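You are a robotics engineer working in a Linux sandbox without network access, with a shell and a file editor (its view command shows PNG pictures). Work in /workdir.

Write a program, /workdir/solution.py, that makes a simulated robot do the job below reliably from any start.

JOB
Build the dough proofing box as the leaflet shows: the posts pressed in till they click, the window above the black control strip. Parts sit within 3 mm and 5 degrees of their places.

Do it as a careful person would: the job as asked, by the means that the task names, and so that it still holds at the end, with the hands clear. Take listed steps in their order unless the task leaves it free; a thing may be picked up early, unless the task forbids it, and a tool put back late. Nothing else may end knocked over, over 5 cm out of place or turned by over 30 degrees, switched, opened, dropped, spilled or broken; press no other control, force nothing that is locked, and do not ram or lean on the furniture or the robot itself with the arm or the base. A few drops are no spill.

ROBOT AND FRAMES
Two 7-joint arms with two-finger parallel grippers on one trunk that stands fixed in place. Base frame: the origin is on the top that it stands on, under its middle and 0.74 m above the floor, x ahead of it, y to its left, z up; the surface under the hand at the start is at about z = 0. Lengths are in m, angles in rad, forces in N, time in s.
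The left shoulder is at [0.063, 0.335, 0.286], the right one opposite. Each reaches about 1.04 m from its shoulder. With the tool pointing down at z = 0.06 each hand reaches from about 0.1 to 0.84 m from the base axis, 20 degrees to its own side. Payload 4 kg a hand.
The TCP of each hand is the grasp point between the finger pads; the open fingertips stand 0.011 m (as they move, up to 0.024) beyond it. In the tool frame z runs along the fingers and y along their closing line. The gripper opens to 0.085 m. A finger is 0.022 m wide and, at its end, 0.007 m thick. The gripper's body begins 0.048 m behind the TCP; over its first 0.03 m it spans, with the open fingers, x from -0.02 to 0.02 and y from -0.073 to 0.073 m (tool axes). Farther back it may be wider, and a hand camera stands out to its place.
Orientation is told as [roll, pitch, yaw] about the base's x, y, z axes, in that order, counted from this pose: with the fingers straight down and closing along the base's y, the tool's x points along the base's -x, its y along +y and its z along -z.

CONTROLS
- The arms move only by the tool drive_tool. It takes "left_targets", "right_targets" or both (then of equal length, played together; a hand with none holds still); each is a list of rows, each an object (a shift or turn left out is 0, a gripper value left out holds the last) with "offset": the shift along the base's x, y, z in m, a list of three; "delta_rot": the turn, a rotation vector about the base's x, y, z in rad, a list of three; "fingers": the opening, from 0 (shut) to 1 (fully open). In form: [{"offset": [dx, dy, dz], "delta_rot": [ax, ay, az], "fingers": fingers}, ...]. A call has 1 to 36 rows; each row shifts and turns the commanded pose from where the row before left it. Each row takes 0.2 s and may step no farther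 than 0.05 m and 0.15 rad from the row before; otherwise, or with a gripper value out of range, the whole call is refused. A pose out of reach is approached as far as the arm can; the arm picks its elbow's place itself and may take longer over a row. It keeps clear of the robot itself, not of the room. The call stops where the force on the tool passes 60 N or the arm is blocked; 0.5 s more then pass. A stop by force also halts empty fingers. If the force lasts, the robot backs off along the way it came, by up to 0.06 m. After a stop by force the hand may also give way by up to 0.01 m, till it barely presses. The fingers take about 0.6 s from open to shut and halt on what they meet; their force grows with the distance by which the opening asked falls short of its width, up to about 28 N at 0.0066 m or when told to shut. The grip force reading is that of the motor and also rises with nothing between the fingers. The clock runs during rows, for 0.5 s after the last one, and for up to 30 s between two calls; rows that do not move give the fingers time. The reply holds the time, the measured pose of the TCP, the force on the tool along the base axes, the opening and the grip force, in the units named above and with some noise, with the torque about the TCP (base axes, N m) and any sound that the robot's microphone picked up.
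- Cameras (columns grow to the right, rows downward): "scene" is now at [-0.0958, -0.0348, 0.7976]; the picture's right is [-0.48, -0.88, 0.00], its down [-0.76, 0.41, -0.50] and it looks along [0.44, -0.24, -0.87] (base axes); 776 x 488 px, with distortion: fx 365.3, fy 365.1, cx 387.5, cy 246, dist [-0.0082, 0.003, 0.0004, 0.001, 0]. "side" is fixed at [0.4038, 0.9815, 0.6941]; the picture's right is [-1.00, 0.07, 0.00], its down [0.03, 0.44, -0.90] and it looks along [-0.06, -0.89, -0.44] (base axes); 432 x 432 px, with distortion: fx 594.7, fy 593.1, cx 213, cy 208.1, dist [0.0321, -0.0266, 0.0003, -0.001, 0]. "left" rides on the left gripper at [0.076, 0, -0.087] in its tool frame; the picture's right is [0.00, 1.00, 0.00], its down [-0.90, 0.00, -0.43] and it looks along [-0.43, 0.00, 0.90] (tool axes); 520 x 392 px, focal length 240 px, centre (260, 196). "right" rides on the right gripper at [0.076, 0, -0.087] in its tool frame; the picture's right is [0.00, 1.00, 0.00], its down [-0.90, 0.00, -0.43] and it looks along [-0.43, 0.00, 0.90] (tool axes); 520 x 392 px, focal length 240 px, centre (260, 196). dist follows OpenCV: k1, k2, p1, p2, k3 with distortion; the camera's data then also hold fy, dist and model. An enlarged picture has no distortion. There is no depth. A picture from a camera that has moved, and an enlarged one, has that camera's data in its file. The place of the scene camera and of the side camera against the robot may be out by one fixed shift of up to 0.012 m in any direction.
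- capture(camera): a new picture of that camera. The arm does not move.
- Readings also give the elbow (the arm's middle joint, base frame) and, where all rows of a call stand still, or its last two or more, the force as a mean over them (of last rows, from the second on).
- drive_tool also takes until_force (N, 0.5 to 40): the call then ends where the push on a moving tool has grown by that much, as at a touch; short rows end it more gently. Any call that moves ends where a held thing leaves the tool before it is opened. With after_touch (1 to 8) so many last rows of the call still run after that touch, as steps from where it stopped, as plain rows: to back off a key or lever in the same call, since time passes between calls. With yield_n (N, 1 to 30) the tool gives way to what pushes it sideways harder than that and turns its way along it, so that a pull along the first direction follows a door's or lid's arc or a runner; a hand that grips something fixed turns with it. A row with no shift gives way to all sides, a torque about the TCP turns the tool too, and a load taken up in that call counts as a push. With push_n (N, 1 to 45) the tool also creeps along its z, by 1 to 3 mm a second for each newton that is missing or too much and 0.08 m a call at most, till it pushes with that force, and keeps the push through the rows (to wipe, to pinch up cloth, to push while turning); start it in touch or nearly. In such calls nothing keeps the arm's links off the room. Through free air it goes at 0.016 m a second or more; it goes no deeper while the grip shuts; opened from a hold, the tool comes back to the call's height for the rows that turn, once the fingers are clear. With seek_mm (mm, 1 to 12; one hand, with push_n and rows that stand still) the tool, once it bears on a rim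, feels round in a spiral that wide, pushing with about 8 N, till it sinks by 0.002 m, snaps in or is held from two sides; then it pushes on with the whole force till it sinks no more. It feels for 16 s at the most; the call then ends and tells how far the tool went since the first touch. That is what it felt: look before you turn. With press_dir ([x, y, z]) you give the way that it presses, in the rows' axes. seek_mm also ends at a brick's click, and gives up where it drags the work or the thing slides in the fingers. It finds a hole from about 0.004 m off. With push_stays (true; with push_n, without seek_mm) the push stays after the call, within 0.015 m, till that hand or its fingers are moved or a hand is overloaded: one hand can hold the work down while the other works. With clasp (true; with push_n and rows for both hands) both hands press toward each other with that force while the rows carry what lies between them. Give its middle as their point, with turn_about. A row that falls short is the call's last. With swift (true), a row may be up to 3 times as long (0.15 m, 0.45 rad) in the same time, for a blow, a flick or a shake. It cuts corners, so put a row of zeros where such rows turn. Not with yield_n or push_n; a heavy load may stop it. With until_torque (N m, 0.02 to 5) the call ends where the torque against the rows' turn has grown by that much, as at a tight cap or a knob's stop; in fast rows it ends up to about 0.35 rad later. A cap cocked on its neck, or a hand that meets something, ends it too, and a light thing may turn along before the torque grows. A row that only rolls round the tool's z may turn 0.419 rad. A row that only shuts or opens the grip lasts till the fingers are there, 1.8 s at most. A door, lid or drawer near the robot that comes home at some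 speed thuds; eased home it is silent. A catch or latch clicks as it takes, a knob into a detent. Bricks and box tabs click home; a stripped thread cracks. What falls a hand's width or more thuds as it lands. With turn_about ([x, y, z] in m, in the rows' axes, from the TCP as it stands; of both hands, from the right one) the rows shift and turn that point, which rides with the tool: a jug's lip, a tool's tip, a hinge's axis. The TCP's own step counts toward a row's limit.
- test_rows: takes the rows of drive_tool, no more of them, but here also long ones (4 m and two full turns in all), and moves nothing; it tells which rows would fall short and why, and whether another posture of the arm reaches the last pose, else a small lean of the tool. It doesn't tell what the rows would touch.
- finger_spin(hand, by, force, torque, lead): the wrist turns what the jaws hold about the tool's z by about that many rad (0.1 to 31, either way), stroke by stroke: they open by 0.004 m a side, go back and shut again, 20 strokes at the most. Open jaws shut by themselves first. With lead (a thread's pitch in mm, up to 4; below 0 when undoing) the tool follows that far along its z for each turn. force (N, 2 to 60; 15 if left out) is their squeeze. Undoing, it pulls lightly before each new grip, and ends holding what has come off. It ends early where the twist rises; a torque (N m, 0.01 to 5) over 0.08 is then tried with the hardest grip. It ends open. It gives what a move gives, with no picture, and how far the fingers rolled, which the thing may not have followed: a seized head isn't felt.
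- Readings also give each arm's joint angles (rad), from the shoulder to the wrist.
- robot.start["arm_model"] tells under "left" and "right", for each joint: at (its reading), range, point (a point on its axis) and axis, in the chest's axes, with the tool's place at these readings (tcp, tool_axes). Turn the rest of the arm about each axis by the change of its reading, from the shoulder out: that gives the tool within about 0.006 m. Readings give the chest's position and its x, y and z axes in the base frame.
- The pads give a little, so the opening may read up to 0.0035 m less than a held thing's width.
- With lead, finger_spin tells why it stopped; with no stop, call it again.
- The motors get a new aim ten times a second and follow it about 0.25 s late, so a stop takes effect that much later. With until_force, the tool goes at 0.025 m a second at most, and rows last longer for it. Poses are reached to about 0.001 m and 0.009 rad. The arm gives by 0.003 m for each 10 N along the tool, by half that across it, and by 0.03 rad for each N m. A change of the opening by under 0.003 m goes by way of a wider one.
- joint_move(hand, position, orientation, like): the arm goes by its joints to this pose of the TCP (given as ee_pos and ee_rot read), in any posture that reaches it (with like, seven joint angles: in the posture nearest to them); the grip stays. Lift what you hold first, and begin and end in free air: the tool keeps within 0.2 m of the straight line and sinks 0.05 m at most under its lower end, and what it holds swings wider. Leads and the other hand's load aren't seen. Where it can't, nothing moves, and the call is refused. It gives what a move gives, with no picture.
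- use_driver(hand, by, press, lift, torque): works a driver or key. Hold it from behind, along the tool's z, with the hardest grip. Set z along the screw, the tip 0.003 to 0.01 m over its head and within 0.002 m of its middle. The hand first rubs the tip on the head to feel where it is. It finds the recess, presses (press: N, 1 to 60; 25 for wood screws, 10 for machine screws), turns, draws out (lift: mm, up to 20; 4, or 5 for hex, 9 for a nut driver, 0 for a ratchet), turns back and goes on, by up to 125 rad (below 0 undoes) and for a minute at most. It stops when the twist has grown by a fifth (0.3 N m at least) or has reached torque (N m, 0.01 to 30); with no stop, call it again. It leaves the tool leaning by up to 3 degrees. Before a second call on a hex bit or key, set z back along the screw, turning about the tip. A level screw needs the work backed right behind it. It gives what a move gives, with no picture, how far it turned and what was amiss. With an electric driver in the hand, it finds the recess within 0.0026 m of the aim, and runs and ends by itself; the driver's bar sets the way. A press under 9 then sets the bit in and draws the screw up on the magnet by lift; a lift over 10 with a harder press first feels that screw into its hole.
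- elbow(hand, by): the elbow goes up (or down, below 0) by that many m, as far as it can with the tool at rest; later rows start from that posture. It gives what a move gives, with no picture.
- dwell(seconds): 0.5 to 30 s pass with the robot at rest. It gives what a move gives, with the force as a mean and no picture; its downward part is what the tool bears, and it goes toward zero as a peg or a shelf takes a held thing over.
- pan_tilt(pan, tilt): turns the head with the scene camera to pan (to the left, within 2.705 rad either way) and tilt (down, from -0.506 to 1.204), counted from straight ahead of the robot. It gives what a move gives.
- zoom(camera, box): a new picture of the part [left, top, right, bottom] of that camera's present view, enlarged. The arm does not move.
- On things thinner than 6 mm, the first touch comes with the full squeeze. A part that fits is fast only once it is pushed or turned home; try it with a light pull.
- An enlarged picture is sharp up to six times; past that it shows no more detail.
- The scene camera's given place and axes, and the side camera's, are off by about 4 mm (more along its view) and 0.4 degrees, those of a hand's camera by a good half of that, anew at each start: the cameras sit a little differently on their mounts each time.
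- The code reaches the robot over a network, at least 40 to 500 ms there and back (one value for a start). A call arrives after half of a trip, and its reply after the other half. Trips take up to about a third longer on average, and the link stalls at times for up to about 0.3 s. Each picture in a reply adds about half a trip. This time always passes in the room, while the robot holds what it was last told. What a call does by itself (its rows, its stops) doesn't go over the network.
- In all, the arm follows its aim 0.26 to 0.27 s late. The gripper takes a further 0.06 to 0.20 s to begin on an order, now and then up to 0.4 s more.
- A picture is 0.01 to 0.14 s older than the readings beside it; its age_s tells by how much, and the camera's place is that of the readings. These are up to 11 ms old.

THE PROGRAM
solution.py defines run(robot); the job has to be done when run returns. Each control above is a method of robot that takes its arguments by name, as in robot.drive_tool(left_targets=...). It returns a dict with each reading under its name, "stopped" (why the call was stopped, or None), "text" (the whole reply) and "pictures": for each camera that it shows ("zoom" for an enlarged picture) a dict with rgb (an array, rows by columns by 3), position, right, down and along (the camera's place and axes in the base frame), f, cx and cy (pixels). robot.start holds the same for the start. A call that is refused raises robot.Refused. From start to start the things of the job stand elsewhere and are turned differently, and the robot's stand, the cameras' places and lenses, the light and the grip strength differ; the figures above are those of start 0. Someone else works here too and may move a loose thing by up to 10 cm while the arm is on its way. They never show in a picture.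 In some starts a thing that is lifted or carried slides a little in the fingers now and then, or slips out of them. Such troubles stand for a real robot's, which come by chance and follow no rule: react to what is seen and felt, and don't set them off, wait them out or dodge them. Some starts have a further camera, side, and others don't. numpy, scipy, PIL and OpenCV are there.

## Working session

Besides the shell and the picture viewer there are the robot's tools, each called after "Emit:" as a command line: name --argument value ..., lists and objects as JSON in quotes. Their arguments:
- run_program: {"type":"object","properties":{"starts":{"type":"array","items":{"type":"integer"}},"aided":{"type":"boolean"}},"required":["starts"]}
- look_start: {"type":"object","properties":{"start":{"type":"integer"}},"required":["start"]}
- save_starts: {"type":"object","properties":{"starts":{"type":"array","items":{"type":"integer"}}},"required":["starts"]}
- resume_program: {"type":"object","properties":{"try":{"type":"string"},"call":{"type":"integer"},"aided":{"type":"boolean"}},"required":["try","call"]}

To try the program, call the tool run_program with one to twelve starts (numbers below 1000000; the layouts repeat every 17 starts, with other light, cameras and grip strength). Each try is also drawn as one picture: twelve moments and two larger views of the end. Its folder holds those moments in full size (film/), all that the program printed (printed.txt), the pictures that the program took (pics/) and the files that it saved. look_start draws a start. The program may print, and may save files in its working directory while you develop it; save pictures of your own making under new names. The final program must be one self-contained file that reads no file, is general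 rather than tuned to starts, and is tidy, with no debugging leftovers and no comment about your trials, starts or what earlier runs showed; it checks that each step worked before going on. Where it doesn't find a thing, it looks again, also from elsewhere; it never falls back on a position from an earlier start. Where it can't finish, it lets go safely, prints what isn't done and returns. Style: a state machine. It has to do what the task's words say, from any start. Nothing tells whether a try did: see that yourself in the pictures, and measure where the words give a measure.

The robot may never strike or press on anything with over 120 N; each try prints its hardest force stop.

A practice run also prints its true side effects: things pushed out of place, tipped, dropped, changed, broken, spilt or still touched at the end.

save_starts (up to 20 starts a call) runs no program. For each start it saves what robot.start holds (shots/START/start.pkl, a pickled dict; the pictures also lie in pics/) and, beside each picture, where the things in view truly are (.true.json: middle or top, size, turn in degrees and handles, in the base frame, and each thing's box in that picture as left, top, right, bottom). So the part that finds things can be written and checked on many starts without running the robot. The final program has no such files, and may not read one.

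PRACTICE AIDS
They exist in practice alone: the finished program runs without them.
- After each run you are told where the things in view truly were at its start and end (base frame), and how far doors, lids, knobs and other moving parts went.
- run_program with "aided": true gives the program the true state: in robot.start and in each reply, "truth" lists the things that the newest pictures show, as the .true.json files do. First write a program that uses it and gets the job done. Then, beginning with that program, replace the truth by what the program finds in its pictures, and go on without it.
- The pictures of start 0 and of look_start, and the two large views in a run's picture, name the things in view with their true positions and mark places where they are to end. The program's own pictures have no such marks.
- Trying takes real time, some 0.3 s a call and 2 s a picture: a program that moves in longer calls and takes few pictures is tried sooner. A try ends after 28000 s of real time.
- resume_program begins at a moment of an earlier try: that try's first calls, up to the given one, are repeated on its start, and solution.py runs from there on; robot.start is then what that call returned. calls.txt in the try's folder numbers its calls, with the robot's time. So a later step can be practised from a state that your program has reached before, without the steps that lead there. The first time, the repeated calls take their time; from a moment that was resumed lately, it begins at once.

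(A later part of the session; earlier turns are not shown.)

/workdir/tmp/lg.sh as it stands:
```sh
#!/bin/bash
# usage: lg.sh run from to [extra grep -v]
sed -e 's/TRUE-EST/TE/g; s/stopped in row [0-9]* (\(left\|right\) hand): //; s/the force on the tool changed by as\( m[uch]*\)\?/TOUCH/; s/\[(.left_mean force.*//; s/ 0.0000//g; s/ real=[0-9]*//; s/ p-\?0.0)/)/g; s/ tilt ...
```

Emit:
run_program --starts '[1019,136,137,138,139,140,141,143,144,146,147,150]' --aided true

```text
start 1019: the program ran to its end; ended at 630 s after 345 calls; force stops 0; side effects: none; picture: runs/047_start1019/film.png
truly, at the start (base frame, m): proofer base middle [0.292, -0.201, 0.02], turned 106.0 degrees; water pan middle [0.462, -0.436, 0.008], turned -138.0 degrees; slatted rack middle [0.502, -0.622, 0.015], turned -124.0 degrees; proofer lid middle [0.231, -0.515, 0.019], turned 150.0 degrees; clear window panel middle [0.169, 0.063, 0.065], turned -88.0 degrees; short side panel middle [0.211, 0.064, 0.065], turned -88.0 degrees; short side panel middle [0.253, 0.066, 0.065], turned -88.0 degrees; long back panel middle [0.295, 0.067, 0.065], turned -88.0 degrees; corner post middle [0.42, 0.162, 0.076], turned -83.0 degrees; corner post middle [0.426, 0.108, 0.076], turned -83.0 degrees; corner post middle [0.432, 0.053, 0.076], turned -83.0 degrees; corner post middle [0.439, -0.002, 0.076], turned -83.0 degrees; post stand middle [0.429, 0.08, 0.013], turned -83.0 degrees; leaflet middle [0.635, -0.143, 0.133], turned -95.0 degrees; panel stand middle [0.232, 0.065, 0.015], turned -88.0 degrees
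truly, at the end (base frame, m): proofer base middle [0.292, -0.201, 0.02], turned 106.0 degrees; water pan middle [0.293, -0.201, 0.042], turned -74.0 degrees; slatted rack middle [0.292, -0.2, 0.049], turned -74.0 degrees; proofer lid middle [0.293, -0.2, 0.16], turned -74.0 degrees; clear window panel middle [0.36, -0.182, 0.091], turned -74.0 degrees; short side panel middle [0.317, -0.292, 0.091], turned -164.0 degrees; short side panel middle [0.265, -0.109, 0.091], turned 16.0 degrees; long back panel middle [0.225, -0.22, 0.091], turned -74.0 degrees; corner post middle [0.251, -0.311, 0.082], turned -74.0 degrees; corner post middle [0.199, -0.129, 0.082], turned -164.0 degrees; corner post middle [0.334, -0.09, 0.082], turned -165.0 degrees; corner post middle [0.386, -0.273, 0.082], turned -164.0 degrees; mill foot middle [0.349, 0.68, 0.075], turned -90.0 degrees; grind spacer middle [0.269, 0.505, 0.005], turned -90.0 degrees; cone burr middle [0.269, 0.43, 0.012], turned -90.0 degrees; bearing bush middle [0.359, 0.485, 0.016], turned -90.0 degrees
The proofing box is built.

start 136: the program ran to its end; ended at 1177 s after 552 calls; force stops 0; side effects: none; picture: runs/047_start136/film.png
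truly, at the start (base frame, m): proofer base middle [0.264, -0.251, 0.02], turned 158.0 degrees; water pan middle [0.336, -0.731, 0.008], turned -141.0 degrees; slatted rack middle [0.5, -0.672, 0.015], turned 120.0 degrees; proofer lid middle [0.206, -0.542, 0.019], turned 170.0 degrees; clear window panel middle [0.209, 0.02, 0.065], turned -108.0 degrees; short side panel middle [0.249, 0.007, 0.065], turned -108.0 degrees; short side panel middle [0.289, -0.007, 0.065], turned -108.0 degrees; long back panel middle [0.329, -0.02, 0.065], turned -108.0 degrees; corner post middle [0.461, 0.189, 0.076], turned -103.0 degrees; corner post middle [0.448, 0.135, 0.076], turned -103.0 degrees; corner post middle [0.436, 0.082, 0.076], turned -103.0 degrees; corner post middle [0.423, 0.028, 0.076], turned -103.0 degrees; post stand middle [0.442, 0.108, 0.013], turned -103.0 degrees; leaflet middle [0.607, -0.252, 0.133], turned -95.0 degrees; panel stand middle [0.269, 0.0, 0.015], turned -108.0 degrees; crank knob middle [0.469, 0.25, 0.021], turned 90.0 degrees
truly, at the end (base frame, m): proofer base middle [0.263, -0.249, 0.02], turned 157.0 degrees; water pan middle [0.265, -0.249, 0.042], turned 157.0 degrees; slatted rack middle [0.263, -0.249, 0.049], turned 157.0 degrees; proofer lid middle [0.265, -0.25, 0.16], turned 158.0 degrees; clear window panel middle [0.291, -0.185, 0.091], turned -22.0 degrees; short side panel middle [0.176, -0.212, 0.091], turned 67.0 degrees; short side panel middle [0.352, -0.286, 0.091], turned -113.0 degrees; long back panel middle [0.236, -0.313, 0.091], turned 157.0 degrees; corner post middle [0.149, -0.277, 0.082], turned 68.0 degrees; corner post middle [0.203, -0.148, 0.082], turned -112.0 degrees; corner post middle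 [0.378, -0.221, 0.082], turned 68.0 degrees; corner post middle [0.324, -0.35, 0.082], turned 157.0 degrees; mill foot middle [0.349, 0.68, 0.075], turned -90.0 degrees; grind spacer middle [0.269, 0.505, 0.005], turned -90.0 degrees; cone burr middle [0.269, 0.43, 0.012], turned -90.0 degrees; bearing bush middle [0.359, 0.485, 0.016], turned -90.0 degrees
Trouble: the pan has left the fingers
Trouble: the post 2 has left the fingers
Trouble: the window has left the fingers
The proofing box is built.

start 137: the program ran to its end; ended at 985 s after 521 calls; force stops 0; side effects: none; picture: runs/047_start137/film.png
truly, at the start (base frame, m): proofer base middle [0.314, -0.047, 0.02], turned 127.0 degrees; water pan middle [0.312, -0.541, 0.008], turned -102.0 degrees; slatted rack middle [0.553, -0.348, 0.015], turned -136.0 degrees; proofer lid middle [0.27, -0.321, 0.019], turned 7.0 degrees; clear window panel middle [0.205, 0.246, 0.065], turned -90.0 degrees; short side panel middle [0.247, 0.246, 0.065], turned -90.0 degrees; short side panel middle [0.289, 0.245, 0.065], turned -90.0 degrees; long back panel middle [0.331, 0.245, 0.065], turned -90.0 degrees; corner post middle [0.428, 0.319, 0.076], turned -75.0 degrees; corner post middle [0.442, 0.266, 0.076], turned -75.0 degrees; corner post middle [0.457, 0.213, 0.076], turned -75.0 degrees; corner post middle [0.471, 0.16, 0.076], turned -75.0 degrees; post stand middle [0.449, 0.24, 0.013], turned -75.0 degrees; leaflet middle [0.644, -0.008, 0.133], turned -92.0 degrees; crank knob middle [0.469, 0.45, 0.021], turned 90.0 degrees; panel stand middle [0.268, 0.246, 0.015], turned -90.0 degrees
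truly, at the end (base frame, m): proofer base middle [0.314, -0.047, 0.02], turned 127.0 degrees; water pan middle [0.313, -0.048, 0.042], turned -53.0 degrees; slatted rack middle [0.313, -0.047, 0.049], turned -53.0 degrees; proofer lid middle [0.314, -0.049, 0.16], turned -53.0 degrees; clear window panel middle [0.371, -0.005, 0.091], turned -53.0 degrees; short side panel middle [0.257, 0.028, 0.091], turned -143.0 degrees; short side panel middle [0.371, -0.123, 0.091], turned -143.0 degrees; long back panel middle [0.259, -0.089, 0.091], turned -53.0 degrees; corner post middle [0.201, -0.013, 0.082], turned -53.0 degrees; corner post middle [0.315, -0.165, 0.082], turned -53.0 degrees; corner post middle [0.313, 0.071, 0.082], turned -53.0 degrees; corner post middle [0.427, -0.081, 0.082], turned 36.0 degrees; cone burr middle [0.269, 0.63, 0.012], turned -90.0 degrees; grind spacer middle [0.269, 0.705, 0.005], turned -90.0 degrees; ring burr middle [0.279, 0.54, 0.01], turned -90.0 degrees; bearing bush middle [0.359, 0.685, 0.016], turned -90.0 degrees
Trouble: the pan has left the fingers
Trouble: the post 1 has left the fingers
Trouble: the back panel has left the fingers
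The proofing box is built.

start 138: the program ran to its end; ended at 224 s after 94 calls; force stops 0; side effects: none; picture: runs/047_start138/film.png
truly, at the start (base frame, m): proofer base middle [0.276, 0.222, 0.02], turned -179.0 degrees; water pan middle [0.3, -0.319, 0.008], turned -3.0 degrees; slatted rack middle [0.459, -0.149, 0.015], turned -171.0 degrees; proofer lid middle [0.216, -0.081, 0.019], turned -137.0 degrees; clear window panel middle [0.275, 0.416, 0.065], turned -81.0 degrees; short side panel middle [0.316, 0.422, 0.065], turned -81.0 degrees; short side panel middle [0.358, 0.428, 0.065], turned -81.0 degrees; long back panel middle [0.399, 0.434, 0.065], turned -81.0 degrees; corner post middle [0.495, 0.488, 0.076], turned -89.0 degrees; corner post middle [0.497, 0.433, 0.076], turned -89.0 degrees; corner post middle [0.498, 0.378, 0.076], turned -89.0 degrees; corner post middle [0.499, 0.323, 0.076], turned -89.0 degrees; leaflet middle [0.649, 0.149, 0.133], turned -91.0 degrees; panel stand middle [0.337, 0.425, 0.015], turned -81.0 degrees; post stand middle [0.497, 0.406, 0.013], turned -89.0 degrees; crank knob middle [0.469, 0.65, 0.021], turned 90.0 degrees
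truly, at the end (base frame, m): proofer base middle [0.276, 0.222, 0.02], turned -179.0 degrees; water pan middle [0.302, -0.318, 0.008], turned -5.0 degrees; slatted rack middle [0.459, -0.149, 0.015], turned -171.0 degrees; proofer lid middle [0.216, -0.081, 0.019], turned -137.0 degrees; clear window panel middle [0.275, 0.416, 0.065], turned -81.0 degrees; short side panel middle [0.316, 0.422, 0.065], turned -81.0 degrees; short side panel middle [0.358, 0.428, 0.065], turned -81.0 degrees; long back panel middle [0.399, 0.434, 0.065], turned -81.0 degrees; corner post middle [0.495, 0.488, 0.076], turned -89.0 degrees; corner post middle [0.497, 0.433, 0.076], turned -89.0 degrees; corner post middle [0.498, 0.378, 0.076], turned -89.0 degrees; corner post middle [0.499, 0.323, 0.076], turned -89.0 degrees
Trouble: the left arm has no clear way
Trouble: the pan has left the fingers
Trouble: can't find the pan
Trouble: the left arm has no clear way
Not done: pan, rack, post 1, post 2, post 3, post 4, back panel, side panel 1, side panel 2, window, lid

start 139: the program ran to its end; ended at 959 s after 496 calls; force stops 0; side effects: none; picture: runs/047_start139/film.png
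truly, at the start (base frame, m): proofer base middle [0.313, 0.024, 0.02], turned 8.0 degrees; water pan middle [0.317, -0.481, 0.008], turned 78.0 degrees; slatted rack middle [0.568, -0.347, 0.015], turned 171.0 degrees; proofer lid middle [0.29, -0.262, 0.019], turned 33.0 degrees; clear window panel middle [0.277, 0.265, 0.065], turned -73.0 degrees; short side panel middle [0.317, 0.277, 0.065], turned -73.0 degrees; short side panel middle [0.358, 0.289, 0.065], turned -73.0 degrees; long back panel middle [0.398, 0.301, 0.065], turned -73.0 degrees; corner post middle [0.491, 0.387, 0.076], turned -92.0 degrees; corner post middle [0.489, 0.332, 0.076], turned -92.0 degrees; corner post middle [0.488, 0.277, 0.076], turned -92.0 degrees; corner post middle [0.486, 0.222, 0.076], turned -92.0 degrees; leaflet middle [0.628, -0.034, 0.133], turned -92.0 degrees; post stand middle [0.488, 0.305, 0.013], turned -92.0 degrees; panel stand middle [0.337, 0.283, 0.015], turned -73.0 degrees; crank knob middle [0.469, 0.45, 0.021], turned 90.0 degrees
truly, at the end (base frame, m): proofer base middle [0.313, 0.025, 0.02], turned 8.0 degrees; water pan middle [0.314, 0.025, 0.042], turned -172.0 degrees; slatted rack middle [0.313, 0.025, 0.049], turned -172.0 degrees; proofer lid middle [0.314, 0.024, 0.16], turned 8.0 degrees; clear window panel middle [0.323, -0.045, 0.091], turned -172.0 degrees; short side panel middle [0.407, 0.039, 0.091], turned -82.0 degrees; short side panel middle [0.219, 0.012, 0.091], turned -82.0 degrees; long back panel middle [0.302, 0.093, 0.091], turned 8.0 degrees; corner post middle [0.397, 0.108, 0.082], turned -172.0 degrees; corner post middle [0.417, -0.031, 0.082], turned -172.0 degrees; corner post middle [0.209, 0.08, 0.082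], turned -82.0 degrees; corner post middle [0.229, -0.058, 0.082], turned -81.0 degrees; cone burr middle [0.269, 0.63, 0.012], turned -90.0 degrees; grind spacer middle [0.269, 0.705, 0.005], turned -90.0 degrees; ring burr middle [0.279, 0.54, 0.01], turned -90.0 degrees; bearing bush middle [0.359, 0.685, 0.016], turned -90.0 degrees
Trouble: the post 3 has left the fingers
Trouble: the lid has left the fingers
The proofing box is built.

start 140: the program ran to its end; ended at 1132 s after 488 calls; force stops 0; side effects: none; picture: runs/047_start140/film.png
truly, at the start (base frame, m): proofer base middle [0.278, -0.353, 0.02], turned -113.0 degrees; water pan middle [0.314, -0.913, 0.008], turned -104.0 degrees; slatted rack middle [0.373, -0.648, 0.015], turned -157.0 degrees; proofer lid middle [0.09, -0.632, 0.019], turned -18.0 degrees; clear window panel middle [0.11, -0.113, 0.065], turned -82.0 degrees; short side panel middle [0.152, -0.107, 0.065], turned -82.0 degrees; short side panel middle [0.193, -0.102, 0.065], turned -82.0 degrees; long back panel middle [0.235, -0.096, 0.065], turned -82.0 degrees; corner post middle [0.341, 0.036, 0.076], turned -81.0 degrees; corner post middle [0.349, -0.018, 0.076], turned -81.0 degrees; corner post middle [0.358, -0.073, 0.076], turned -81.0 degrees; corner post middle [0.366, -0.127, 0.076], turned -81.0 degrees; leaflet middle [0.567, -0.321, 0.133], turned -81.0 degrees; post stand middle [0.354, -0.046, 0.013], turned -81.0 degrees; crank knob middle [0.419, 0.1, 0.021], turned 90.0 degrees; spindle middle [0.429, 0.195, 0.085], turned -90.0 degrees
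truly, at the end (base frame, m): proofer base middle [0.278, -0.353, 0.02], turned -113.0 degrees; water pan middle [0.278, -0.354, 0.042], turned -114.0 degrees; slatted rack middle [0.28, -0.352, 0.049], turned -113.0 degrees; proofer lid middle [0.279, -0.354, 0.16], turned 67.0 degrees; clear window panel middle [0.215, -0.324, 0.091], turned -113.0 degrees; short side panel middle [0.24, -0.44, 0.091], turned 157.0 degrees; short side panel middle [0.317, -0.266, 0.091], turned 157.0 degrees; long back panel middle [0.342, -0.381, 0.091], turned -113.0 degrees; corner post middle [0.177, -0.412, 0.082], turned -23.0 degrees; corner post middle [0.252, -0.238, 0.082], turned -113.0 degrees; corner post middle [0.38, -0.293, 0.082], turned 157.0 degrees; corner post middle [0.305, -0.468, 0.082], turned -114.0 degrees; mill foot middle [0.299, 0.53, 0.075], turned -90.0 degrees
Trouble: TOUR [-0.0321 -0.1773  0.03  ] the right arm didn't arrive (None)
Trouble: the post 1 has left the fingers
Trouble: the side panel 1 has left the fingers
The proofing box is built.

start 141: the program ran to its end; ended at 1551 s after 650 calls; force stops 0; side effects: none; picture: runs/047_start141/film.png
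truly, at the start (base frame, m): proofer base middle [0.358, -0.016, 0.02], turned -118.0 degrees; water pan middle [0.37, -0.513, 0.008], turned -78.0 degrees; slatted rack middle [0.617, -0.327, 0.015], turned -155.0 degrees; proofer lid middle [0.335, -0.316, 0.019], turned 16.0 degrees; clear window panel middle [0.287, 0.286, 0.065], turned -90.0 degrees; short side panel middle [0.329, 0.285, 0.065], turned -90.0 degrees; short side panel middle [0.371, 0.285, 0.065], turned -90.0 degrees; long back panel middle [0.413, 0.285, 0.065], turned -90.0 degrees; corner post middle [0.491, 0.389, 0.076], turned -94.0 degrees; corner post middle [0.487, 0.335, 0.076], turned -94.0 degrees; corner post middle [0.483, 0.28, 0.076], turned -94.0 degrees; corner post middle [0.479, 0.225, 0.076], turned -94.0 degrees; post stand middle [0.485, 0.307, 0.013], turned -94.0 degrees; leaflet middle [0.642, -0.012, 0.133], turned -90.0 degrees; crank knob middle [0.469, 0.45, 0.021], turned 90.0 degrees; panel stand middle [0.35, 0.285, 0.015], turned -90.0 degrees
truly, at the end (base frame, m): proofer base middle [0.357, -0.016, 0.02], turned -117.0 degrees; water pan middle [0.357, -0.017, 0.042], turned -117.0 degrees; slatted rack middle [0.358, -0.016, 0.049], turned -117.0 degrees; proofer lid middle [0.356, -0.016, 0.16], turned 62.0 degrees; clear window panel middle [0.295, 0.016, 0.091], turned 63.0 degrees; short side panel middle [0.313, -0.1, 0.091], turned -27.0 degrees; short side panel middle [0.4, 0.069, 0.091], turned -27.0 degrees; long back panel middle [0.419, -0.048, 0.091], turned -117.0 degrees; corner post middle [0.251, -0.068, 0.082], turned 63.0 degrees; corner post middle [0.376, -0.132, 0.082], turned 153.0 degrees; corner post middle [0.339,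 0.101, 0.082], turned -27.0 degrees; corner post middle [0.463, 0.036, 0.082], turned -27.0 degrees; cone burr middle [0.269, 0.63, 0.012], turned -90.0 degrees; grind spacer middle [0.269, 0.705, 0.005], turned -90.0 degrees; ring burr middle [0.279, 0.54, 0.01], turned -90.0 degrees; bearing bush middle [0.359, 0.685, 0.016], turned -90.0 degrees
Trouble: the rack has left the fingers
Trouble: the post 4 has left the fingers
Trouble: the window has left the fingers
The proofing box is built.

start 143: the program ran to its end; ended at 1197 s after 516 calls; force stops 0; side effects: none; picture: runs/047_start143/film.png
truly, at the start (base frame, m): proofer base middle [0.241, 0.046, 0.02], turned -27.0 degrees; water pan middle [0.272, -0.383, 0.008], turned 11.0 degrees; slatted rack middle [0.573, -0.339, 0.015], turned 168.0 degrees; proofer lid middle [0.248, -0.224, 0.019], turned 172.0 degrees; clear window panel middle [0.237, 0.337, 0.065], turned -121.0 degrees; short side panel middle [0.273, 0.315, 0.065], turned -121.0 degrees; short side panel middle [0.309, 0.294, 0.065], turned -121.0 degrees; long back panel middle [0.345, 0.272, 0.065], turned -121.0 degrees; corner post middle [0.519, 0.423, 0.076], turned -89.0 degrees; corner post middle [0.52, 0.368, 0.076], turned -89.0 degrees; corner post middle [0.52, 0.313, 0.076], turned -89.0 degrees; corner post middle [0.521, 0.258, 0.076], turned -89.0 degrees; leaflet middle [0.585, -0.012, 0.133], turned -82.0 degrees; post stand middle [0.52, 0.341, 0.013], turned -89.0 degrees; crank knob middle [0.469, 0.5, 0.021], turned 90.0 degrees; panel stand middle [0.291, 0.304, 0.015], turned -121.0 degrees
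truly, at the end (base frame, m): proofer base middle [0.241, 0.046, 0.02], turned -27.0 degrees; water pan middle [0.241, 0.045, 0.042], turned 153.0 degrees; slatted rack middle [0.24, 0.046, 0.049], turned -27.0 degrees; proofer lid middle [0.24, 0.044, 0.16], turned 153.0 degrees; clear window panel middle [0.209, -0.016, 0.091], turned -27.0 degrees; short side panel middle [0.326, 0.004, 0.091], turned 63.0 degrees; short side panel middle [0.156, 0.089, 0.091], turned 63.0 degrees; long back panel middle [0.271, 0.109, 0.091], turned 153.0 degrees; corner post middle [0.124, 0.026, 0.082], turned 153.0 degrees; corner post middle [0.187, 0.151, 0.082], turned 154.0 degrees; corner post middle [0.294, -0.06, 0.082], turned 153.0 degrees; corner post middle [0.357, 0.066, 0.082], turned 153.0 degrees; cone burr middle [0.269, 0.68, 0.012], turned -90.0 degrees; ring burr middle [0.279, 0.59, 0.01], turned -90.0 degrees; feed worm middle [0.279, 0.51, 0.016], turned -90.0 degrees; bearing bush middle [0.359, 0.735, 0.016], turned -90.0 degrees
Trouble: TOUR [-0.0308  0.1635  0.03  ] the left arm didn't arrive (None)
Trouble: the post 3 has left the fingers
Trouble: the side panel 1 has left the fingers
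The proofing box is built.

start 144: the program ran to its end; ended at 1119 s after 476 calls; force stops 0; side effects: none; picture: runs/047_start144/film.png
truly, at the start (base frame, m): proofer base middle [0.222, -0.029, 0.02], turned -8.0 degrees; water pan middle [0.305, -0.566, 0.008], turned -7.0 degrees; slatted rack middle [0.56, -0.342, 0.015], turned 146.0 degrees; proofer lid middle [0.272, -0.334, 0.019], turned -168.0 degrees; clear window panel middle [0.213, 0.288, 0.065], turned -123.0 degrees; short side panel middle [0.248, 0.264, 0.065], turned -123.0 degrees; short side panel middle [0.283, 0.241, 0.065], turned -123.0 degrees; long back panel middle [0.318, 0.218, 0.065], turned -123.0 degrees; corner post middle [0.451, 0.305, 0.076], turned -95.0 degrees; corner post middle [0.446, 0.25, 0.076], turned -95.0 degrees; corner post middle [0.44, 0.195, 0.076], turned -95.0 degrees; corner post middle [0.435, 0.14, 0.076], turned -95.0 degrees; post stand middle [0.443, 0.223, 0.013], turned -95.0 degrees; leaflet middle [0.627, 0.019, 0.133], turned -90.0 degrees; panel stand middle [0.266, 0.253, 0.015], turned -123.0 degrees; crank knob middle [0.469, 0.45, 0.021], turned 90.0 degrees
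truly, at the end (base frame, m): proofer base middle [0.222, -0.029, 0.02], turned -8.0 degrees; water pan middle [0.221, -0.029, 0.042], turned -8.0 degrees; slatted rack middle [0.222, -0.029, 0.049], turned 172.0 degrees; proofer lid middle [0.222, -0.028, 0.16], turned 172.0 degrees; clear window panel middle [0.211, -0.098, 0.091], turned 172.0 degrees; short side panel middle [0.128, -0.017, 0.091], turned -98.0 degrees; short side panel middle [0.316, -0.042, 0.091], turned -98.0 degrees; long back panel middle [0.233, 0.04, 0.091], turned 172.0 degrees; corner post middle [0.118, -0.085, 0.082], turned -98.0 degrees; corner post middle [0.138, 0.053, 0.082], turned -8.0 degrees; corner post middle [0.306, -0.112, 0.082], turned -98.0 degrees; corner post middle [0.326, 0.027, 0.082], turned -98.0 degrees; cone burr middle [0.269, 0.63, 0.012], turned -90.0 degrees; grind spacer middle [0.269, 0.705, 0.005], turned -90.0 degrees; ring burr middle [0.279, 0.54, 0.01], turned -90.0 degrees; bearing bush middle [0.359, 0.685, 0.016], turned -90.0 degrees
Trouble: the post 4 has left the fingers
Trouble: the back panel has left the fingers
The proofing box is built.

start 146: the program ran to its end; ended at 1698 s after 976 calls; force stops 0; side effects: none; picture: runs/047_start146/film.png
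truly, at the start (base frame, m): proofer base middle [0.341, -0.348, 0.02], turned 16.0 degrees; water pan middle [0.336, -0.829, 0.008], turned 162.0 degrees; slatted rack middle [0.567, -0.703, 0.015], turned -1.0 degrees; proofer lid middle [0.162, -0.643, 0.019], turned 158.0 degrees; clear window panel middle [0.179, -0.062, 0.065], turned -103.0 degrees; short side panel middle [0.219, -0.071, 0.065], turned -103.0 degrees; short side panel middle [0.26, -0.081, 0.065], turned -103.0 degrees; long back panel middle [0.301, -0.09, 0.065], turned -103.0 degrees; corner post middle [0.412, 0.029, 0.076], turned -74.0 degrees; corner post middle [0.427, -0.024, 0.076], turned -74.0 degrees; corner post middle [0.442, -0.077, 0.076], turned -74.0 degrees; corner post middle [0.457, -0.13, 0.076], turned -74.0 degrees; post stand middle [0.434, -0.051, 0.013], turned -74.0 degrees; panel stand middle [0.24, -0.076, 0.015], turned -103.0 degrees; crank knob middle [0.469, 0.15, 0.021], turned 90.0 degrees; spindle cap middle [0.369, 0.17, 0.009], turned 90.0 degrees
truly, at the end (base frame, m): proofer base middle [0.34, -0.348, 0.02], turned 16.0 degrees; water pan middle [0.34, -0.348, 0.042], turned -165.0 degrees; slatted rack middle [0.341, -0.349, 0.049], turned 16.0 degrees; proofer lid middle [0.162, -0.643, 0.019], turned 158.0 degrees; clear window panel middle [0.265, -0.336, 0.129], turned -87.0 degrees; short side panel middle [0.317, -0.657, 0.011], turned 43.0 degrees; short side panel middle [0.364, -0.634, 0.002], turned 68.0 degrees; long back panel middle [0.514, -0.615, 0.059], turned 0.0 degrees; corner post middle [0.23, -0.306, 0.082], turned -75.0 degrees; corner post middle [0.268, -0.441, 0.082], turned -165.0 degrees; corner post middle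 [0.451, -0.39, 0.082], turned -165.0 degrees; corner post middle [0.413, -0.255, 0.082], turned -74.0 degrees; mill foot middle [0.349, 0.58, 0.075], turned -90.0 degrees
Trouble: TOUR [-0.0133 -0.1995  0.03  ] the right arm didn't arrive (None)
Trouble: the post 1 has left the fingers
Trouble: the back panel has left the fingers
Trouble: the back panel may have turned in the fingers
Trouble: the back panel may have turned in the fingers
Trouble: the back panel may have turned in the fingers
Trouble: the back panel may have turned in the fingers
Trouble: the back panel may have turned in the fingers
Trouble: the back panel may have turned in the fingers
Trouble: the back panel won't go in
Trouble: the back panel won't go in
Trouble: the back panel won't go in
Trouble: the back panel won't go in
                   ~^^^^^^^^^^^^^^^^^^^^
  File "solution.py", line 2628, in _
    if D.n - getattr(D, "first", 0) > globals().get("LIMIT", 1300): raise SystemExit("call limit")
                                                                    ^^^^^^^^^^^^^^^^^^^^^^^^^^^^^^
SystemExit: call limit

start 147: the program ran to its end; ended at 1085 s after 550 calls; force stops 0; side effects: none; picture: runs/047_start147/film.png
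truly, at the start (base frame, m): proofer base middle [0.277, -0.245, 0.02], turned -152.0 degrees; water pan middle [0.264, -0.709, 0.008], turned 34.0 degrees; slatted rack middle [0.571, -0.625, 0.015], turned -111.0 degrees; proofer lid middle [0.217, -0.505, 0.019], turned -178.0 degrees; clear window panel middle [0.258, 0.096, 0.065], turned -121.0 degrees; short side panel middle [0.294, 0.075, 0.065], turned -121.0 degrees; short side panel middle [0.33, 0.053, 0.065], turned -121.0 degrees; long back panel middle [0.366, 0.032, 0.065], turned -121.0 degrees; corner post middle [0.484, 0.106, 0.076], turned -86.0 degrees; corner post middle [0.488, 0.051, 0.076], turned -86.0 degrees; corner post middle [0.492, -0.004, 0.076], turned -86.0 degrees; corner post middle [0.496, -0.058, 0.076], turned -86.0 degrees; leaflet middle [0.653, -0.219, 0.133], turned -90.0 degrees; post stand middle [0.49, 0.024, 0.013], turned -86.0 degrees; panel stand middle [0.312, 0.064, 0.015], turned -121.0 degrees; crank knob middle [0.469, 0.25, 0.021], turned 90.0 degrees
truly, at the end (base frame, m): proofer base middle [0.277, -0.245, 0.02], turned -152.0 degrees; water pan middle [0.276, -0.245, 0.042], turned -152.0 degrees; slatted rack middle [0.277, -0.244, 0.049], turned 28.0 degrees; proofer lid middle [0.217, -0.505, 0.019], turned -178.0 degrees; clear window panel middle [0.258, 0.096, 0.065], turned -121.0 degrees; short side panel middle [0.294, 0.075, 0.065], turned -121.0 degrees; short side panel middle [0.33, 0.053, 0.065], turned -121.0 degrees; long back panel middle [0.366, 0.032, 0.065], turned -121.0 degrees; corner post middle [0.484, 0.106, 0.076], turned -86.0 degrees; corner post middle [0.488, 0.051, 0.076], turned -86.0 degrees; corner post middle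 [0.544, -0.062, 0.014], turned -3.0 degrees; corner post middle [0.328, -0.139, 0.082], turned -152.0 degrees; mill foot middle [0.349, 0.68, 0.075], turned -90.0 degrees; grind spacer middle [0.269, 0.505, 0.005], turned -90.0 degrees; cone burr middle [0.269, 0.43, 0.012], turned -90.0 degrees; bearing bush middle [0.359, 0.485, 0.016], turned -90.0 degrees
Trouble: TOUR [-0.0534 -0.1675  0.03  ] the right arm didn't arrive (None)
Trouble: the post 2 has left the fingers
Trouble: can't find the post 2
Not done: post 2, post 3, post 4, back panel, side panel 1, side panel 2, window, lid

start 150: the program ran to its end; ended at 1050 s after 575 calls; force stops 0; side effects: none; picture: runs/047_start150/film.png
truly, at the start (base frame, m): proofer base middle [0.235, 0.097, 0.02], turned 123.0 degrees; water pan middle [0.349, -0.356, 0.008], turned -12.0 degrees; slatted rack middle [0.457, -0.229, 0.015], turned 9.0 degrees; proofer lid middle [0.117, -0.166, 0.019], turned 174.0 degrees; clear window panel middle [0.209, 0.404, 0.065], turned -80.0 degrees; short side panel middle [0.25, 0.411, 0.065], turned -80.0 degrees; short side panel middle [0.291, 0.418, 0.065], turned -80.0 degrees; long back panel middle [0.333, 0.426, 0.065], turned -80.0 degrees; corner post middle [0.443, 0.52, 0.076], turned -100.0 degrees; corner post middle [0.433, 0.466, 0.076], turned -100.0 degrees; corner post middle [0.424, 0.412, 0.076], turned -100.0 degrees; corner post middle [0.414, 0.358, 0.076], turned -100.0 degrees; leaflet middle [0.57, 0.077, 0.133], turned -99.0 degrees; spindle middle [0.429, 0.695, 0.085], turned -90.0 degrees; crank knob middle [0.419, 0.6, 0.021], turned 90.0 degrees; post stand middle [0.428, 0.439, 0.013], turned -100.0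 degrees
truly, at the end (base frame, m): proofer base middle [0.235, 0.097, 0.02], turned 122.0 degrees; water pan middle [0.235, 0.096, 0.042], turned 122.0 degrees; slatted rack middle [0.235, 0.097, 0.049], turned 122.0 degrees; proofer lid middle [0.236, 0.096, 0.16], turned 122.0 degrees; clear window panel middle [0.294, 0.135, 0.091], turned -58.0 degrees; short side panel middle [0.185, 0.177, 0.091], turned 32.0 degrees; short side panel middle [0.285, 0.016, 0.091], turned -148.0 degrees; long back panel middle [0.175, 0.06, 0.091], turned 122.0 degrees; corner post middle [0.125, 0.14, 0.082], turned 122.0 degrees; corner post middle [0.243, 0.214, 0.082], turned 122.0 degrees; corner post middle [0.345, 0.054, 0.082], turned 122.0 degrees; corner post middle [0.226, -0.021, 0.082], turned 122.0 degrees; feed worm middle [0.229, 0.61, 0.016], turned -90.0 degrees; ring burr middle [0.229, 0.69, 0.01], turned -90.0 degrees; cone burr middle [0.219, 0.78, 0.012], turned -90.0 degrees; thumb nut middle [0.319, 0.69, 0.009], turned 90.0 degrees
Trouble: the rack has left the fingers
Trouble: the post 1 has left the fingers
Trouble: the post 3 has left the fingers
Trouble: the side panel 2 may have turned in the fingers
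The proofing box is built.
```

```bash
cd /workdir; bash tmp/lg.sh 047_start138 40 100 "measure\|find base" | head -40; grep -h "tour\|back_out" runs/047*/log.txt | cut -c1-130; bash tmp/sm2.sh 047_start146;  bash tmp/sm2.sh 047_start147
```

```text
 mount right base True 1.00/778 [-1.34 1.13 -3.47 -0.77 1.93 4. ] TE(-0.5 0.0 0.5 y-0.4)
INJECT tour [ 0.0116 -0.0921 0.03 ] right 5 views, from (0.1400 -0.1640 0.2041 y-179.9 p-28.9)
INJECT tour [0.0059 0.1558 0.03 ] left 5 views, from (0.0086 0.1397 0.2689 y-112.4 p-14.2)
 plan Fetch left cost 2.13 reach(0.0000 0.0232 y0.0 p8.6) grip(0.0000 0.0232 y0.0 p8.6) 
#75 t=180 APPROACH pan
 #75 back_out left 0 (0.1508 0.6568 0.3591 y74.0)
Trouble: the left arm has no clear way
#75 t=180 RECOVER pan
 plan Fetch left cost 2.43 reach(0.0000 0.0232 y0.0 p8.6) grip(0.0000 0.0232 y0.0 p8.6) 
#78 t=189 APPROACH pan
 #81 find pan 0.025 0.91 (0.3023 -0.3178 y177.1) TE(2.2 1.3 0.0 y-0.1)
 #83 find pan 0.025 0.79 (0.3035 -0.3185 y176.7) TE(3.5 0.7 0.0 y0.3)
 #85 l (0.3004 -0.3188 0.0218 y176.4 p8.2) F [-0.4, -0.2, -0.4] T [0.03, -0.01, -0.01] op 0.0786 
 #89 l (0.3006 -0.3187 0.0236 y176.4 p8.4) F [-0.1, 0.0, -0.2] T [0.04, -0.02, 0.04] op 0.0561 
#89 t=213 LIFT pan
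 #91 hold 0.98 nominal TE(0.8 -0.4 -0.9 y0.6) fit TE(0.0 -0.1 -1.2 y0.5) p0.2
#91 t=215 CARRY pan
INJECT pan 4 of 36
 #92 l (0.3032 -0.2502 0.1396 y-173.6 p8.4) F [-0.3, 0.4, -0.6] T [-0.02, 0.02, -0.04] op 0.0849 [('heard', 'thud')]
 #93 l (0.3030 -0.2505 0.1392 y-173.7 p8.4) F [-0.4, 0.5, 0.0] T [0.01, 0.03, -0.02] op 0.0 
Trouble: the pan has left the fingers
#93 t=221 LOST pan
#94 t=224 LOCATE pan
 #94 back_out left 0 (0.3015 -0.2493 0.2993 y-173.7 p8.4)
 #94 back_out left 0 (0.3015 -0.2493 0.2993 y-173.7 p8.4)
 #94 back_out left 0 (0.3015 -0.2493 0.2993 y-173.7 p8.4)
 #94 back_out left 0 (0.3015 -0.2493 0.2993 y-173.7 p8.4)
 #94 back_out left 0 (0.3015 -0.2493 0.2993 y-173.7 p8.4)
 #94 back_out left 0 (0.3015 -0.2493 0.2993 y-173.7 p8.4)
 #94 back_out left 0 (0.3015 -0.2493 0.2993 y-173.7 p8.4)
 #94 back_out left 0 (0.3015 -0.2493 0.2993 y-173.7 p8.4)
 #94 back_out left 0 (0.3015 -0.2493 0.2993 y-173.7 p8.4)
 #94 back_out left 0 (0.3015 -0.2493 0.2993 y-173.7 p8.4)
 #94 back_out left 0 (0.3015 -0.2493 0.2993 y-173.7 p8.4)
 #94 back_out left 0 (0.3015 -0.2493 0.2993 y-173.7 p8.4)
 #94 back_out left 0 (0.3015 -0.2493 0.2993 y-173.7 p8.4)
 #94 back_out left 0 (0.3015 -0.2493 0.2993 y-173.7 p8.4)
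 #94 back_out left 0 (0.3015 -0.2493 0.2993 y-173.7 p8.4)
 #94 back_out left 0 (0.3015 -0.2493 0.2993 y-173.7 p8.4)
 #94 back_out left 0 (0.3015 -0.2493 0.2993 y-173.7 p8.4)
INJECT tour [-0.0633 -0.0802  0.03  ] right 5 views, from (-0.0092 -0.0966 0.2517 y134.9 p-28.8)
INJECT tour [-0.0697  0.1842  0.03  ] left 5 views, from (-0.0610 0.1488 0.2609 y-157.6 p-14.3)
INJECT tour [ 0.004  -0.1165  0.03  ] right 5 views, from (0.0157 -0.2025 0.2349 y67.4 p0.3)
INJECT tour [0.0188 0.1053 0.03  ] left 5 views, from (0.0406 0.1912 0.2773 y-157.6 p0.2)
INJECT tour [ 0.0116 -0.0921  0.03  ] right 5 views, from (0.1400 -0.1640 0.2041 y-179.9 p-28.9)
INJECT tour [0.0059 0.1558 0.03  ] left 5 views, from (0.0086 0.1397 0.2689 y-112.4 p-14.2)
    #75 back_out left 0 (0.1508 0.6568 0.3591 y74.0 p0.0)
    #94 back_out left 0 (0.3015 -0.2493 0.2993 y-173.7 p8.4)
    #94 back_out left 0 (0.3015 -0.2493 0.2993 y-173.7 p8.4)
    #94 back_out left 0 (0.3015 -0.2493 0.2993 y-173.7 p8.4)
    #94 back_out left 0 (0.3015 -0.2493 0.2993 y-173.7 p8.4)
    #94 back_out left 0 (0.3015 -0.2493 0.2993 y-173.7 p8.4)
    #94 back_out left 0 (0.3015 -0.2493 0.2993 y-173.7 p8.4)
    #94 back_out left 0 (0.3015 -0.2493 0.2993 y-173.7 p8.4)
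    #94 back_out left 0 (0.3015 -0.2493 0.2993 y-173.7 p8.4)
    #94 back_out left 0 (0.3015 -0.2493 0.2993 y-173.7 p8.4)
    #94 back_out left 0 (0.3015 -0.2493 0.2993 y-173.7 p8.4)
    #94 back_out left 0 (0.3015 -0.2493 0.2993 y-173.7 p8.4)
    #94 back_out left 0 (0.3015 -0.2493 0.2993 y-173.7 p8.4)
    #94 back_out left 0 (0.3015 -0.2493 0.2993 y-173.7 p8.4)
    #94 back_out left 0 (0.3015 -0.2493 0.2993 y-173.7 p8.4)
    #94 back_out left 0 (0.3015 -0.2493 0.2993 y-173.7 p8.4)
    #94 back_out left 0 (0.3015 -0.2493 0.2993 y-173.7 p8.4)
    #94 back_out left 0 (0.3015 -0.2493 0.2993 y-173.7 p8.4)
    #94 back_out left 0 (0.3015 -0.2493 0.2993 y-173.7 p8.4)
    #94 back_out left 0 (0.3015 -0.2493 0.2993 y-173.7 p8.4)
    #94 back_out left 0 (0.3015 -0.2493 0.2993 y-173.7 p8.4)
    #94 back_out left 0 (0.3015 -0.2493 0.2993 y-173.7 p8.4)
    #94 back_out left 0 (0.3015 -0.2493 0.2993 y-173.7 p8.4)
    #94 back_out left 0 (0.3015 -0.2493 0.2993 y-173.7 p8.4)
    #94 back_out left 0 (0.3015 -0.2493 0.2993 y-173.7 p8.4)
    #94 back_out left 0 (0.3015 -0.2493 0.2993 y-173.7 p8.4)
    #94 back_out left 0 (0.3015 -0.2493 0.2993 y-173.7 p8.4)
    #94 back_out left 0 (0.3015 -0.2493 0.2993 y-173.7 p8.4)
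    #94 back_out left 0 (0.3015 -0.2493 0.2993 y-173.7 p8.4)
    #94 back_out left 0 (0.3015 -0.2493 0.2993 y-173.7 p8.4)
    #94 back_out left 0 (0.3015 -0.2493 0.2993 y-173.7 p8.4)
    #94 back_out left 0 (0.3015 -0.2493 0.2993 y-173.7 p8.4)
    #94 back_out left 0 (0.3015 -0.2493 0.2993 y-173.7 p8.4)
    #94 back_out left 0 (0.3015 -0.2493 0.2993 y-173.7 p8.4)
    #94 back_out left 0 (0.3015 -0.2493 0.2993 y-173.7 p8.4)
    #94 back_out left 0 (0.3015 -0.2493 0.2993 y-173.7 p8.4)
    #94 back_out left 0 (0.3015 -0.2493 0.2993 y-173.7 p8.4)
    #94 back_out left 0 (0.3015 -0.2493 0.2993 y-173.7 p8.4)
    #94 back_out left 0 (0.3015 -0.2493 0.2993 y-173.7 p8.4)
    #94 back_out left 0 (0.3015 -0.2493 0.2993 y-173.7 p8.4)
    #94 back_out left 0 (0.3015 -0.2493 0.2993 y-173.7 p8.4)
    #94 back_out left 0 (0.3015 -0.2493 0.2993 y-173.7 p8.4)
    #94 back_out left 0 (0.3015 -0.2493 0.2993 y-173.7 p8.4)
    #94 back_out left 0 (0.3015 -0.2493 0.2993 y-173.7 p8.4)
    #94 back_out left 0 (0.3015 -0.2493 0.2993 y-173.7 p8.4)
    #94 back_out left 0 (0.3015 -0.2493 0.2993 y-173.7 p8.4)
    #94 back_out left 0 (0.3015 -0.2493 0.2993 y-173.7 p8.4)
    #94 back_out left 0 (0.3015 -0.2493 0.2993 y-173.7 p8.4)
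    #94 back_out left 0 (0.3015 -0.2493 0.2993 y-173.7 p8.4)
    #94 back_out left 0 (0.3015 -0.2493 0.2993 y-173.7 p8.4)
    #94 back_out left 0 (0.3015 -0.2493 0.2993 y-173.7 p8.4)
    #94 back_out left 0 (0.3015 -0.2493 0.2993 y-173.7 p8.4)
    #94 back_out left 0 (0.3015 -0.2493 0.2993 y-173.7 p8.4)
    #94 back_out left 0 (0.3015 -0.2493 0.2993 y-173.7 p8.4)
    #94 back_out left 0 (0.3015 -0.2493 0.2993 y-173.7 p8.4)
    #94 back_out left 0 (0.3015 -0.2493 0.2993 y-173.7 p8.4)
    #94 back_out left 0 (0.3015 -0.2493 0.2993 y-173.7 p8.4)
    #94 back_out left 0 (0.3015 -0.2493 0.2993 y-173.7 p8.4)
    #94 back_out left 0 (0.3015 -0.2493 0.2993 y-173.7 p8.4)
    #94 back_out left 0 (0.3015 -0.2493 0.2993 y-173.7 p8.4)
    #94 back_out left 0 (0.3015 -0.2493 0.2993 y-173.7 p8.4)
    #94 back_out left 0 (0.3015 -0.2493 0.2993 y-173.7 p8.4)
INJECT tour [-0.0133 -0.076   0.03  ] right 5 views, from (0.0056 -0.1636 0.2887 y44.8 p0.1)
INJECT tour [0.0008 0.1178 0.03  ] left 5 views, from (0.0864 0.1871 0.2169 y-179.9 p-14.3)
INJECT tour [-0.0349  0.1405  0.03  ] left 5 views, from (0.0411 0.1190 0.2202 y-157.4 p-28.8)
    #60 back_out right 1 (-0.0717 -0.1340 0.2329 y156.5 p-14.0)
INJECT tour [-0.0654 -0.0739  0.03  ] right 5 views, from (-0.2192 -0.0052 0.2249 y0.2 p-28.9)
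INJECT tour [-0.0414  0.1875  0.03  ] left 5 views, from (-0.0199 0.1553 0.2109 y-157.1 p-14.2)
    #54 back_out right 0 (0.0682 -0.1609 0.2365 y157.5 p-14.2)
INJECT tour [-0.0556 -0.1821  0.03  ] right 4 views, from (0.0682 -0.1609 0.2365 y157.5 p-14.2)
    #44 back_out right 0 (0.0085 0.1058 0.2382 y-135.5 p-28.3)
INJECT tour [-0.0504 -0.0549  0.03  ] right 4 views, from (-0.0313 -0.1345 0.2631 y22.6 p-0.1)
    #63 back_out left 0 (0.0209 0.1853 0.2196 y157.8 p-28.8)
INJECT tour [-0.0263  0.1903  0.03  ] left 4 views, from (-0.0041 0.1528 0.2293 y-157.7 p-14.4)
INJECT tour [-0.0253  0.1398  0.03  ] left 5 views, from (0.0586 0.1136 0.2511 y-157.6 p-28.6)
    #63 back_out left 0 (0.1191 0.1315 0.2200 y-134.8 p-28.9)
INJECT tour [-0.0355  0.0741  0.03  ] left 4 views, from (0.1191 0.1315 0.2200 y-134.8 p-28.9)
INJECT tour [-0.0101 -0.1756  0.03  ] right 5 views, from (0.0669 -0.1939 0.2154 y-135.1 p-14.0)
    #70 back_out left 0 (0.1640 0.2632 0.2344 y-180.0 p-28.7)
    #70 back_out left 0 (0.1640 0.2632 0.2344 y-180.0 p-28.7)
    #70 back_out left 0 (0.1640 0.2632 0.2344 y-180.0 p-28.7)
    #70 back_out left 0 (0.1640 0.2632 0.2344 y-180.0 p-28.7)
INJECT tour [0.0187 0.188  0.03  ] left 1 views, from (0.1640 0.2632 0.2344 y-180.0 p-28.7)
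== 047_start146
{[-0.0133 -0.1995 0.03 ] the} inj inj 
 LOST post 1#130 locate131 [T 0.45 -0.17 0.067 e1] Fetc-r0 inspect169 PLACED inj r1 inj 
 LOST back panel#285 locate286 [T 0.31 -0.09 0.065 e1] Fetc-r0 inspect323 r2 {back panel may have turned} recover372 inspect372 r2 {back panel may have turned} recover406 inspect406 r3 {back panel may have turned} recover450 inspect450 r2 {back panel may have turned} recover483 inspect483 r2 {back panel may have turned} recover513 set_dow513 let_go515 locate518 [T 0.50 -0.61 0.059 e1] Fetc-r10 inspect556 r2 {back panel may have turned} recover588 inspect588 r6 {back panel won't go in} recover689 inspect689 r6 {back panel won't go in} recover773 inspect773 r6 {back panel won't go in} recover857 inspect857 r6 {back panel won't go in} recover941 set_dow941 let_go942 locate945 [T 0.52 -0.61 0.059 e1] 
 Traceback (most recent call last):
== 047_start147
{[-0.0534 -0.1675 0.03 ] the} inj inj inj 
 LOST post 2#154 locate155 [F 0.54 -0.07 0.022 e14] [F 0.54 -0.06 0.024 e12] [F 0.54 -0.06 0.029 e15] [F 0.28 -0.24 0.055 e118] [F 0.54 -0.05 0.022 e14] [F 0.53 -0.04 0.050 e44] [F 0.54 -0.07 0.025 e17] [F 0.61 -0.36 0.170 e344] [F 0.60 -0.42 0.166 e398] [F 0.61 -0.39 0.171 e366] [F 0.28 -0.27 0.058 e143] [F 0.27 -0.25 0.076 e128] [F 0.56 0.54 0.010 e442] [F 0.56 0.56 0.014 e461] [F 0.35 0.58 0.007 e499] [F 0.29 0.58 0.065 e509] {find the post 2} give_up549 
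 Not done: post 2, post 3, post 4, back panel, side panel 1, side panel 2, window, lid
```

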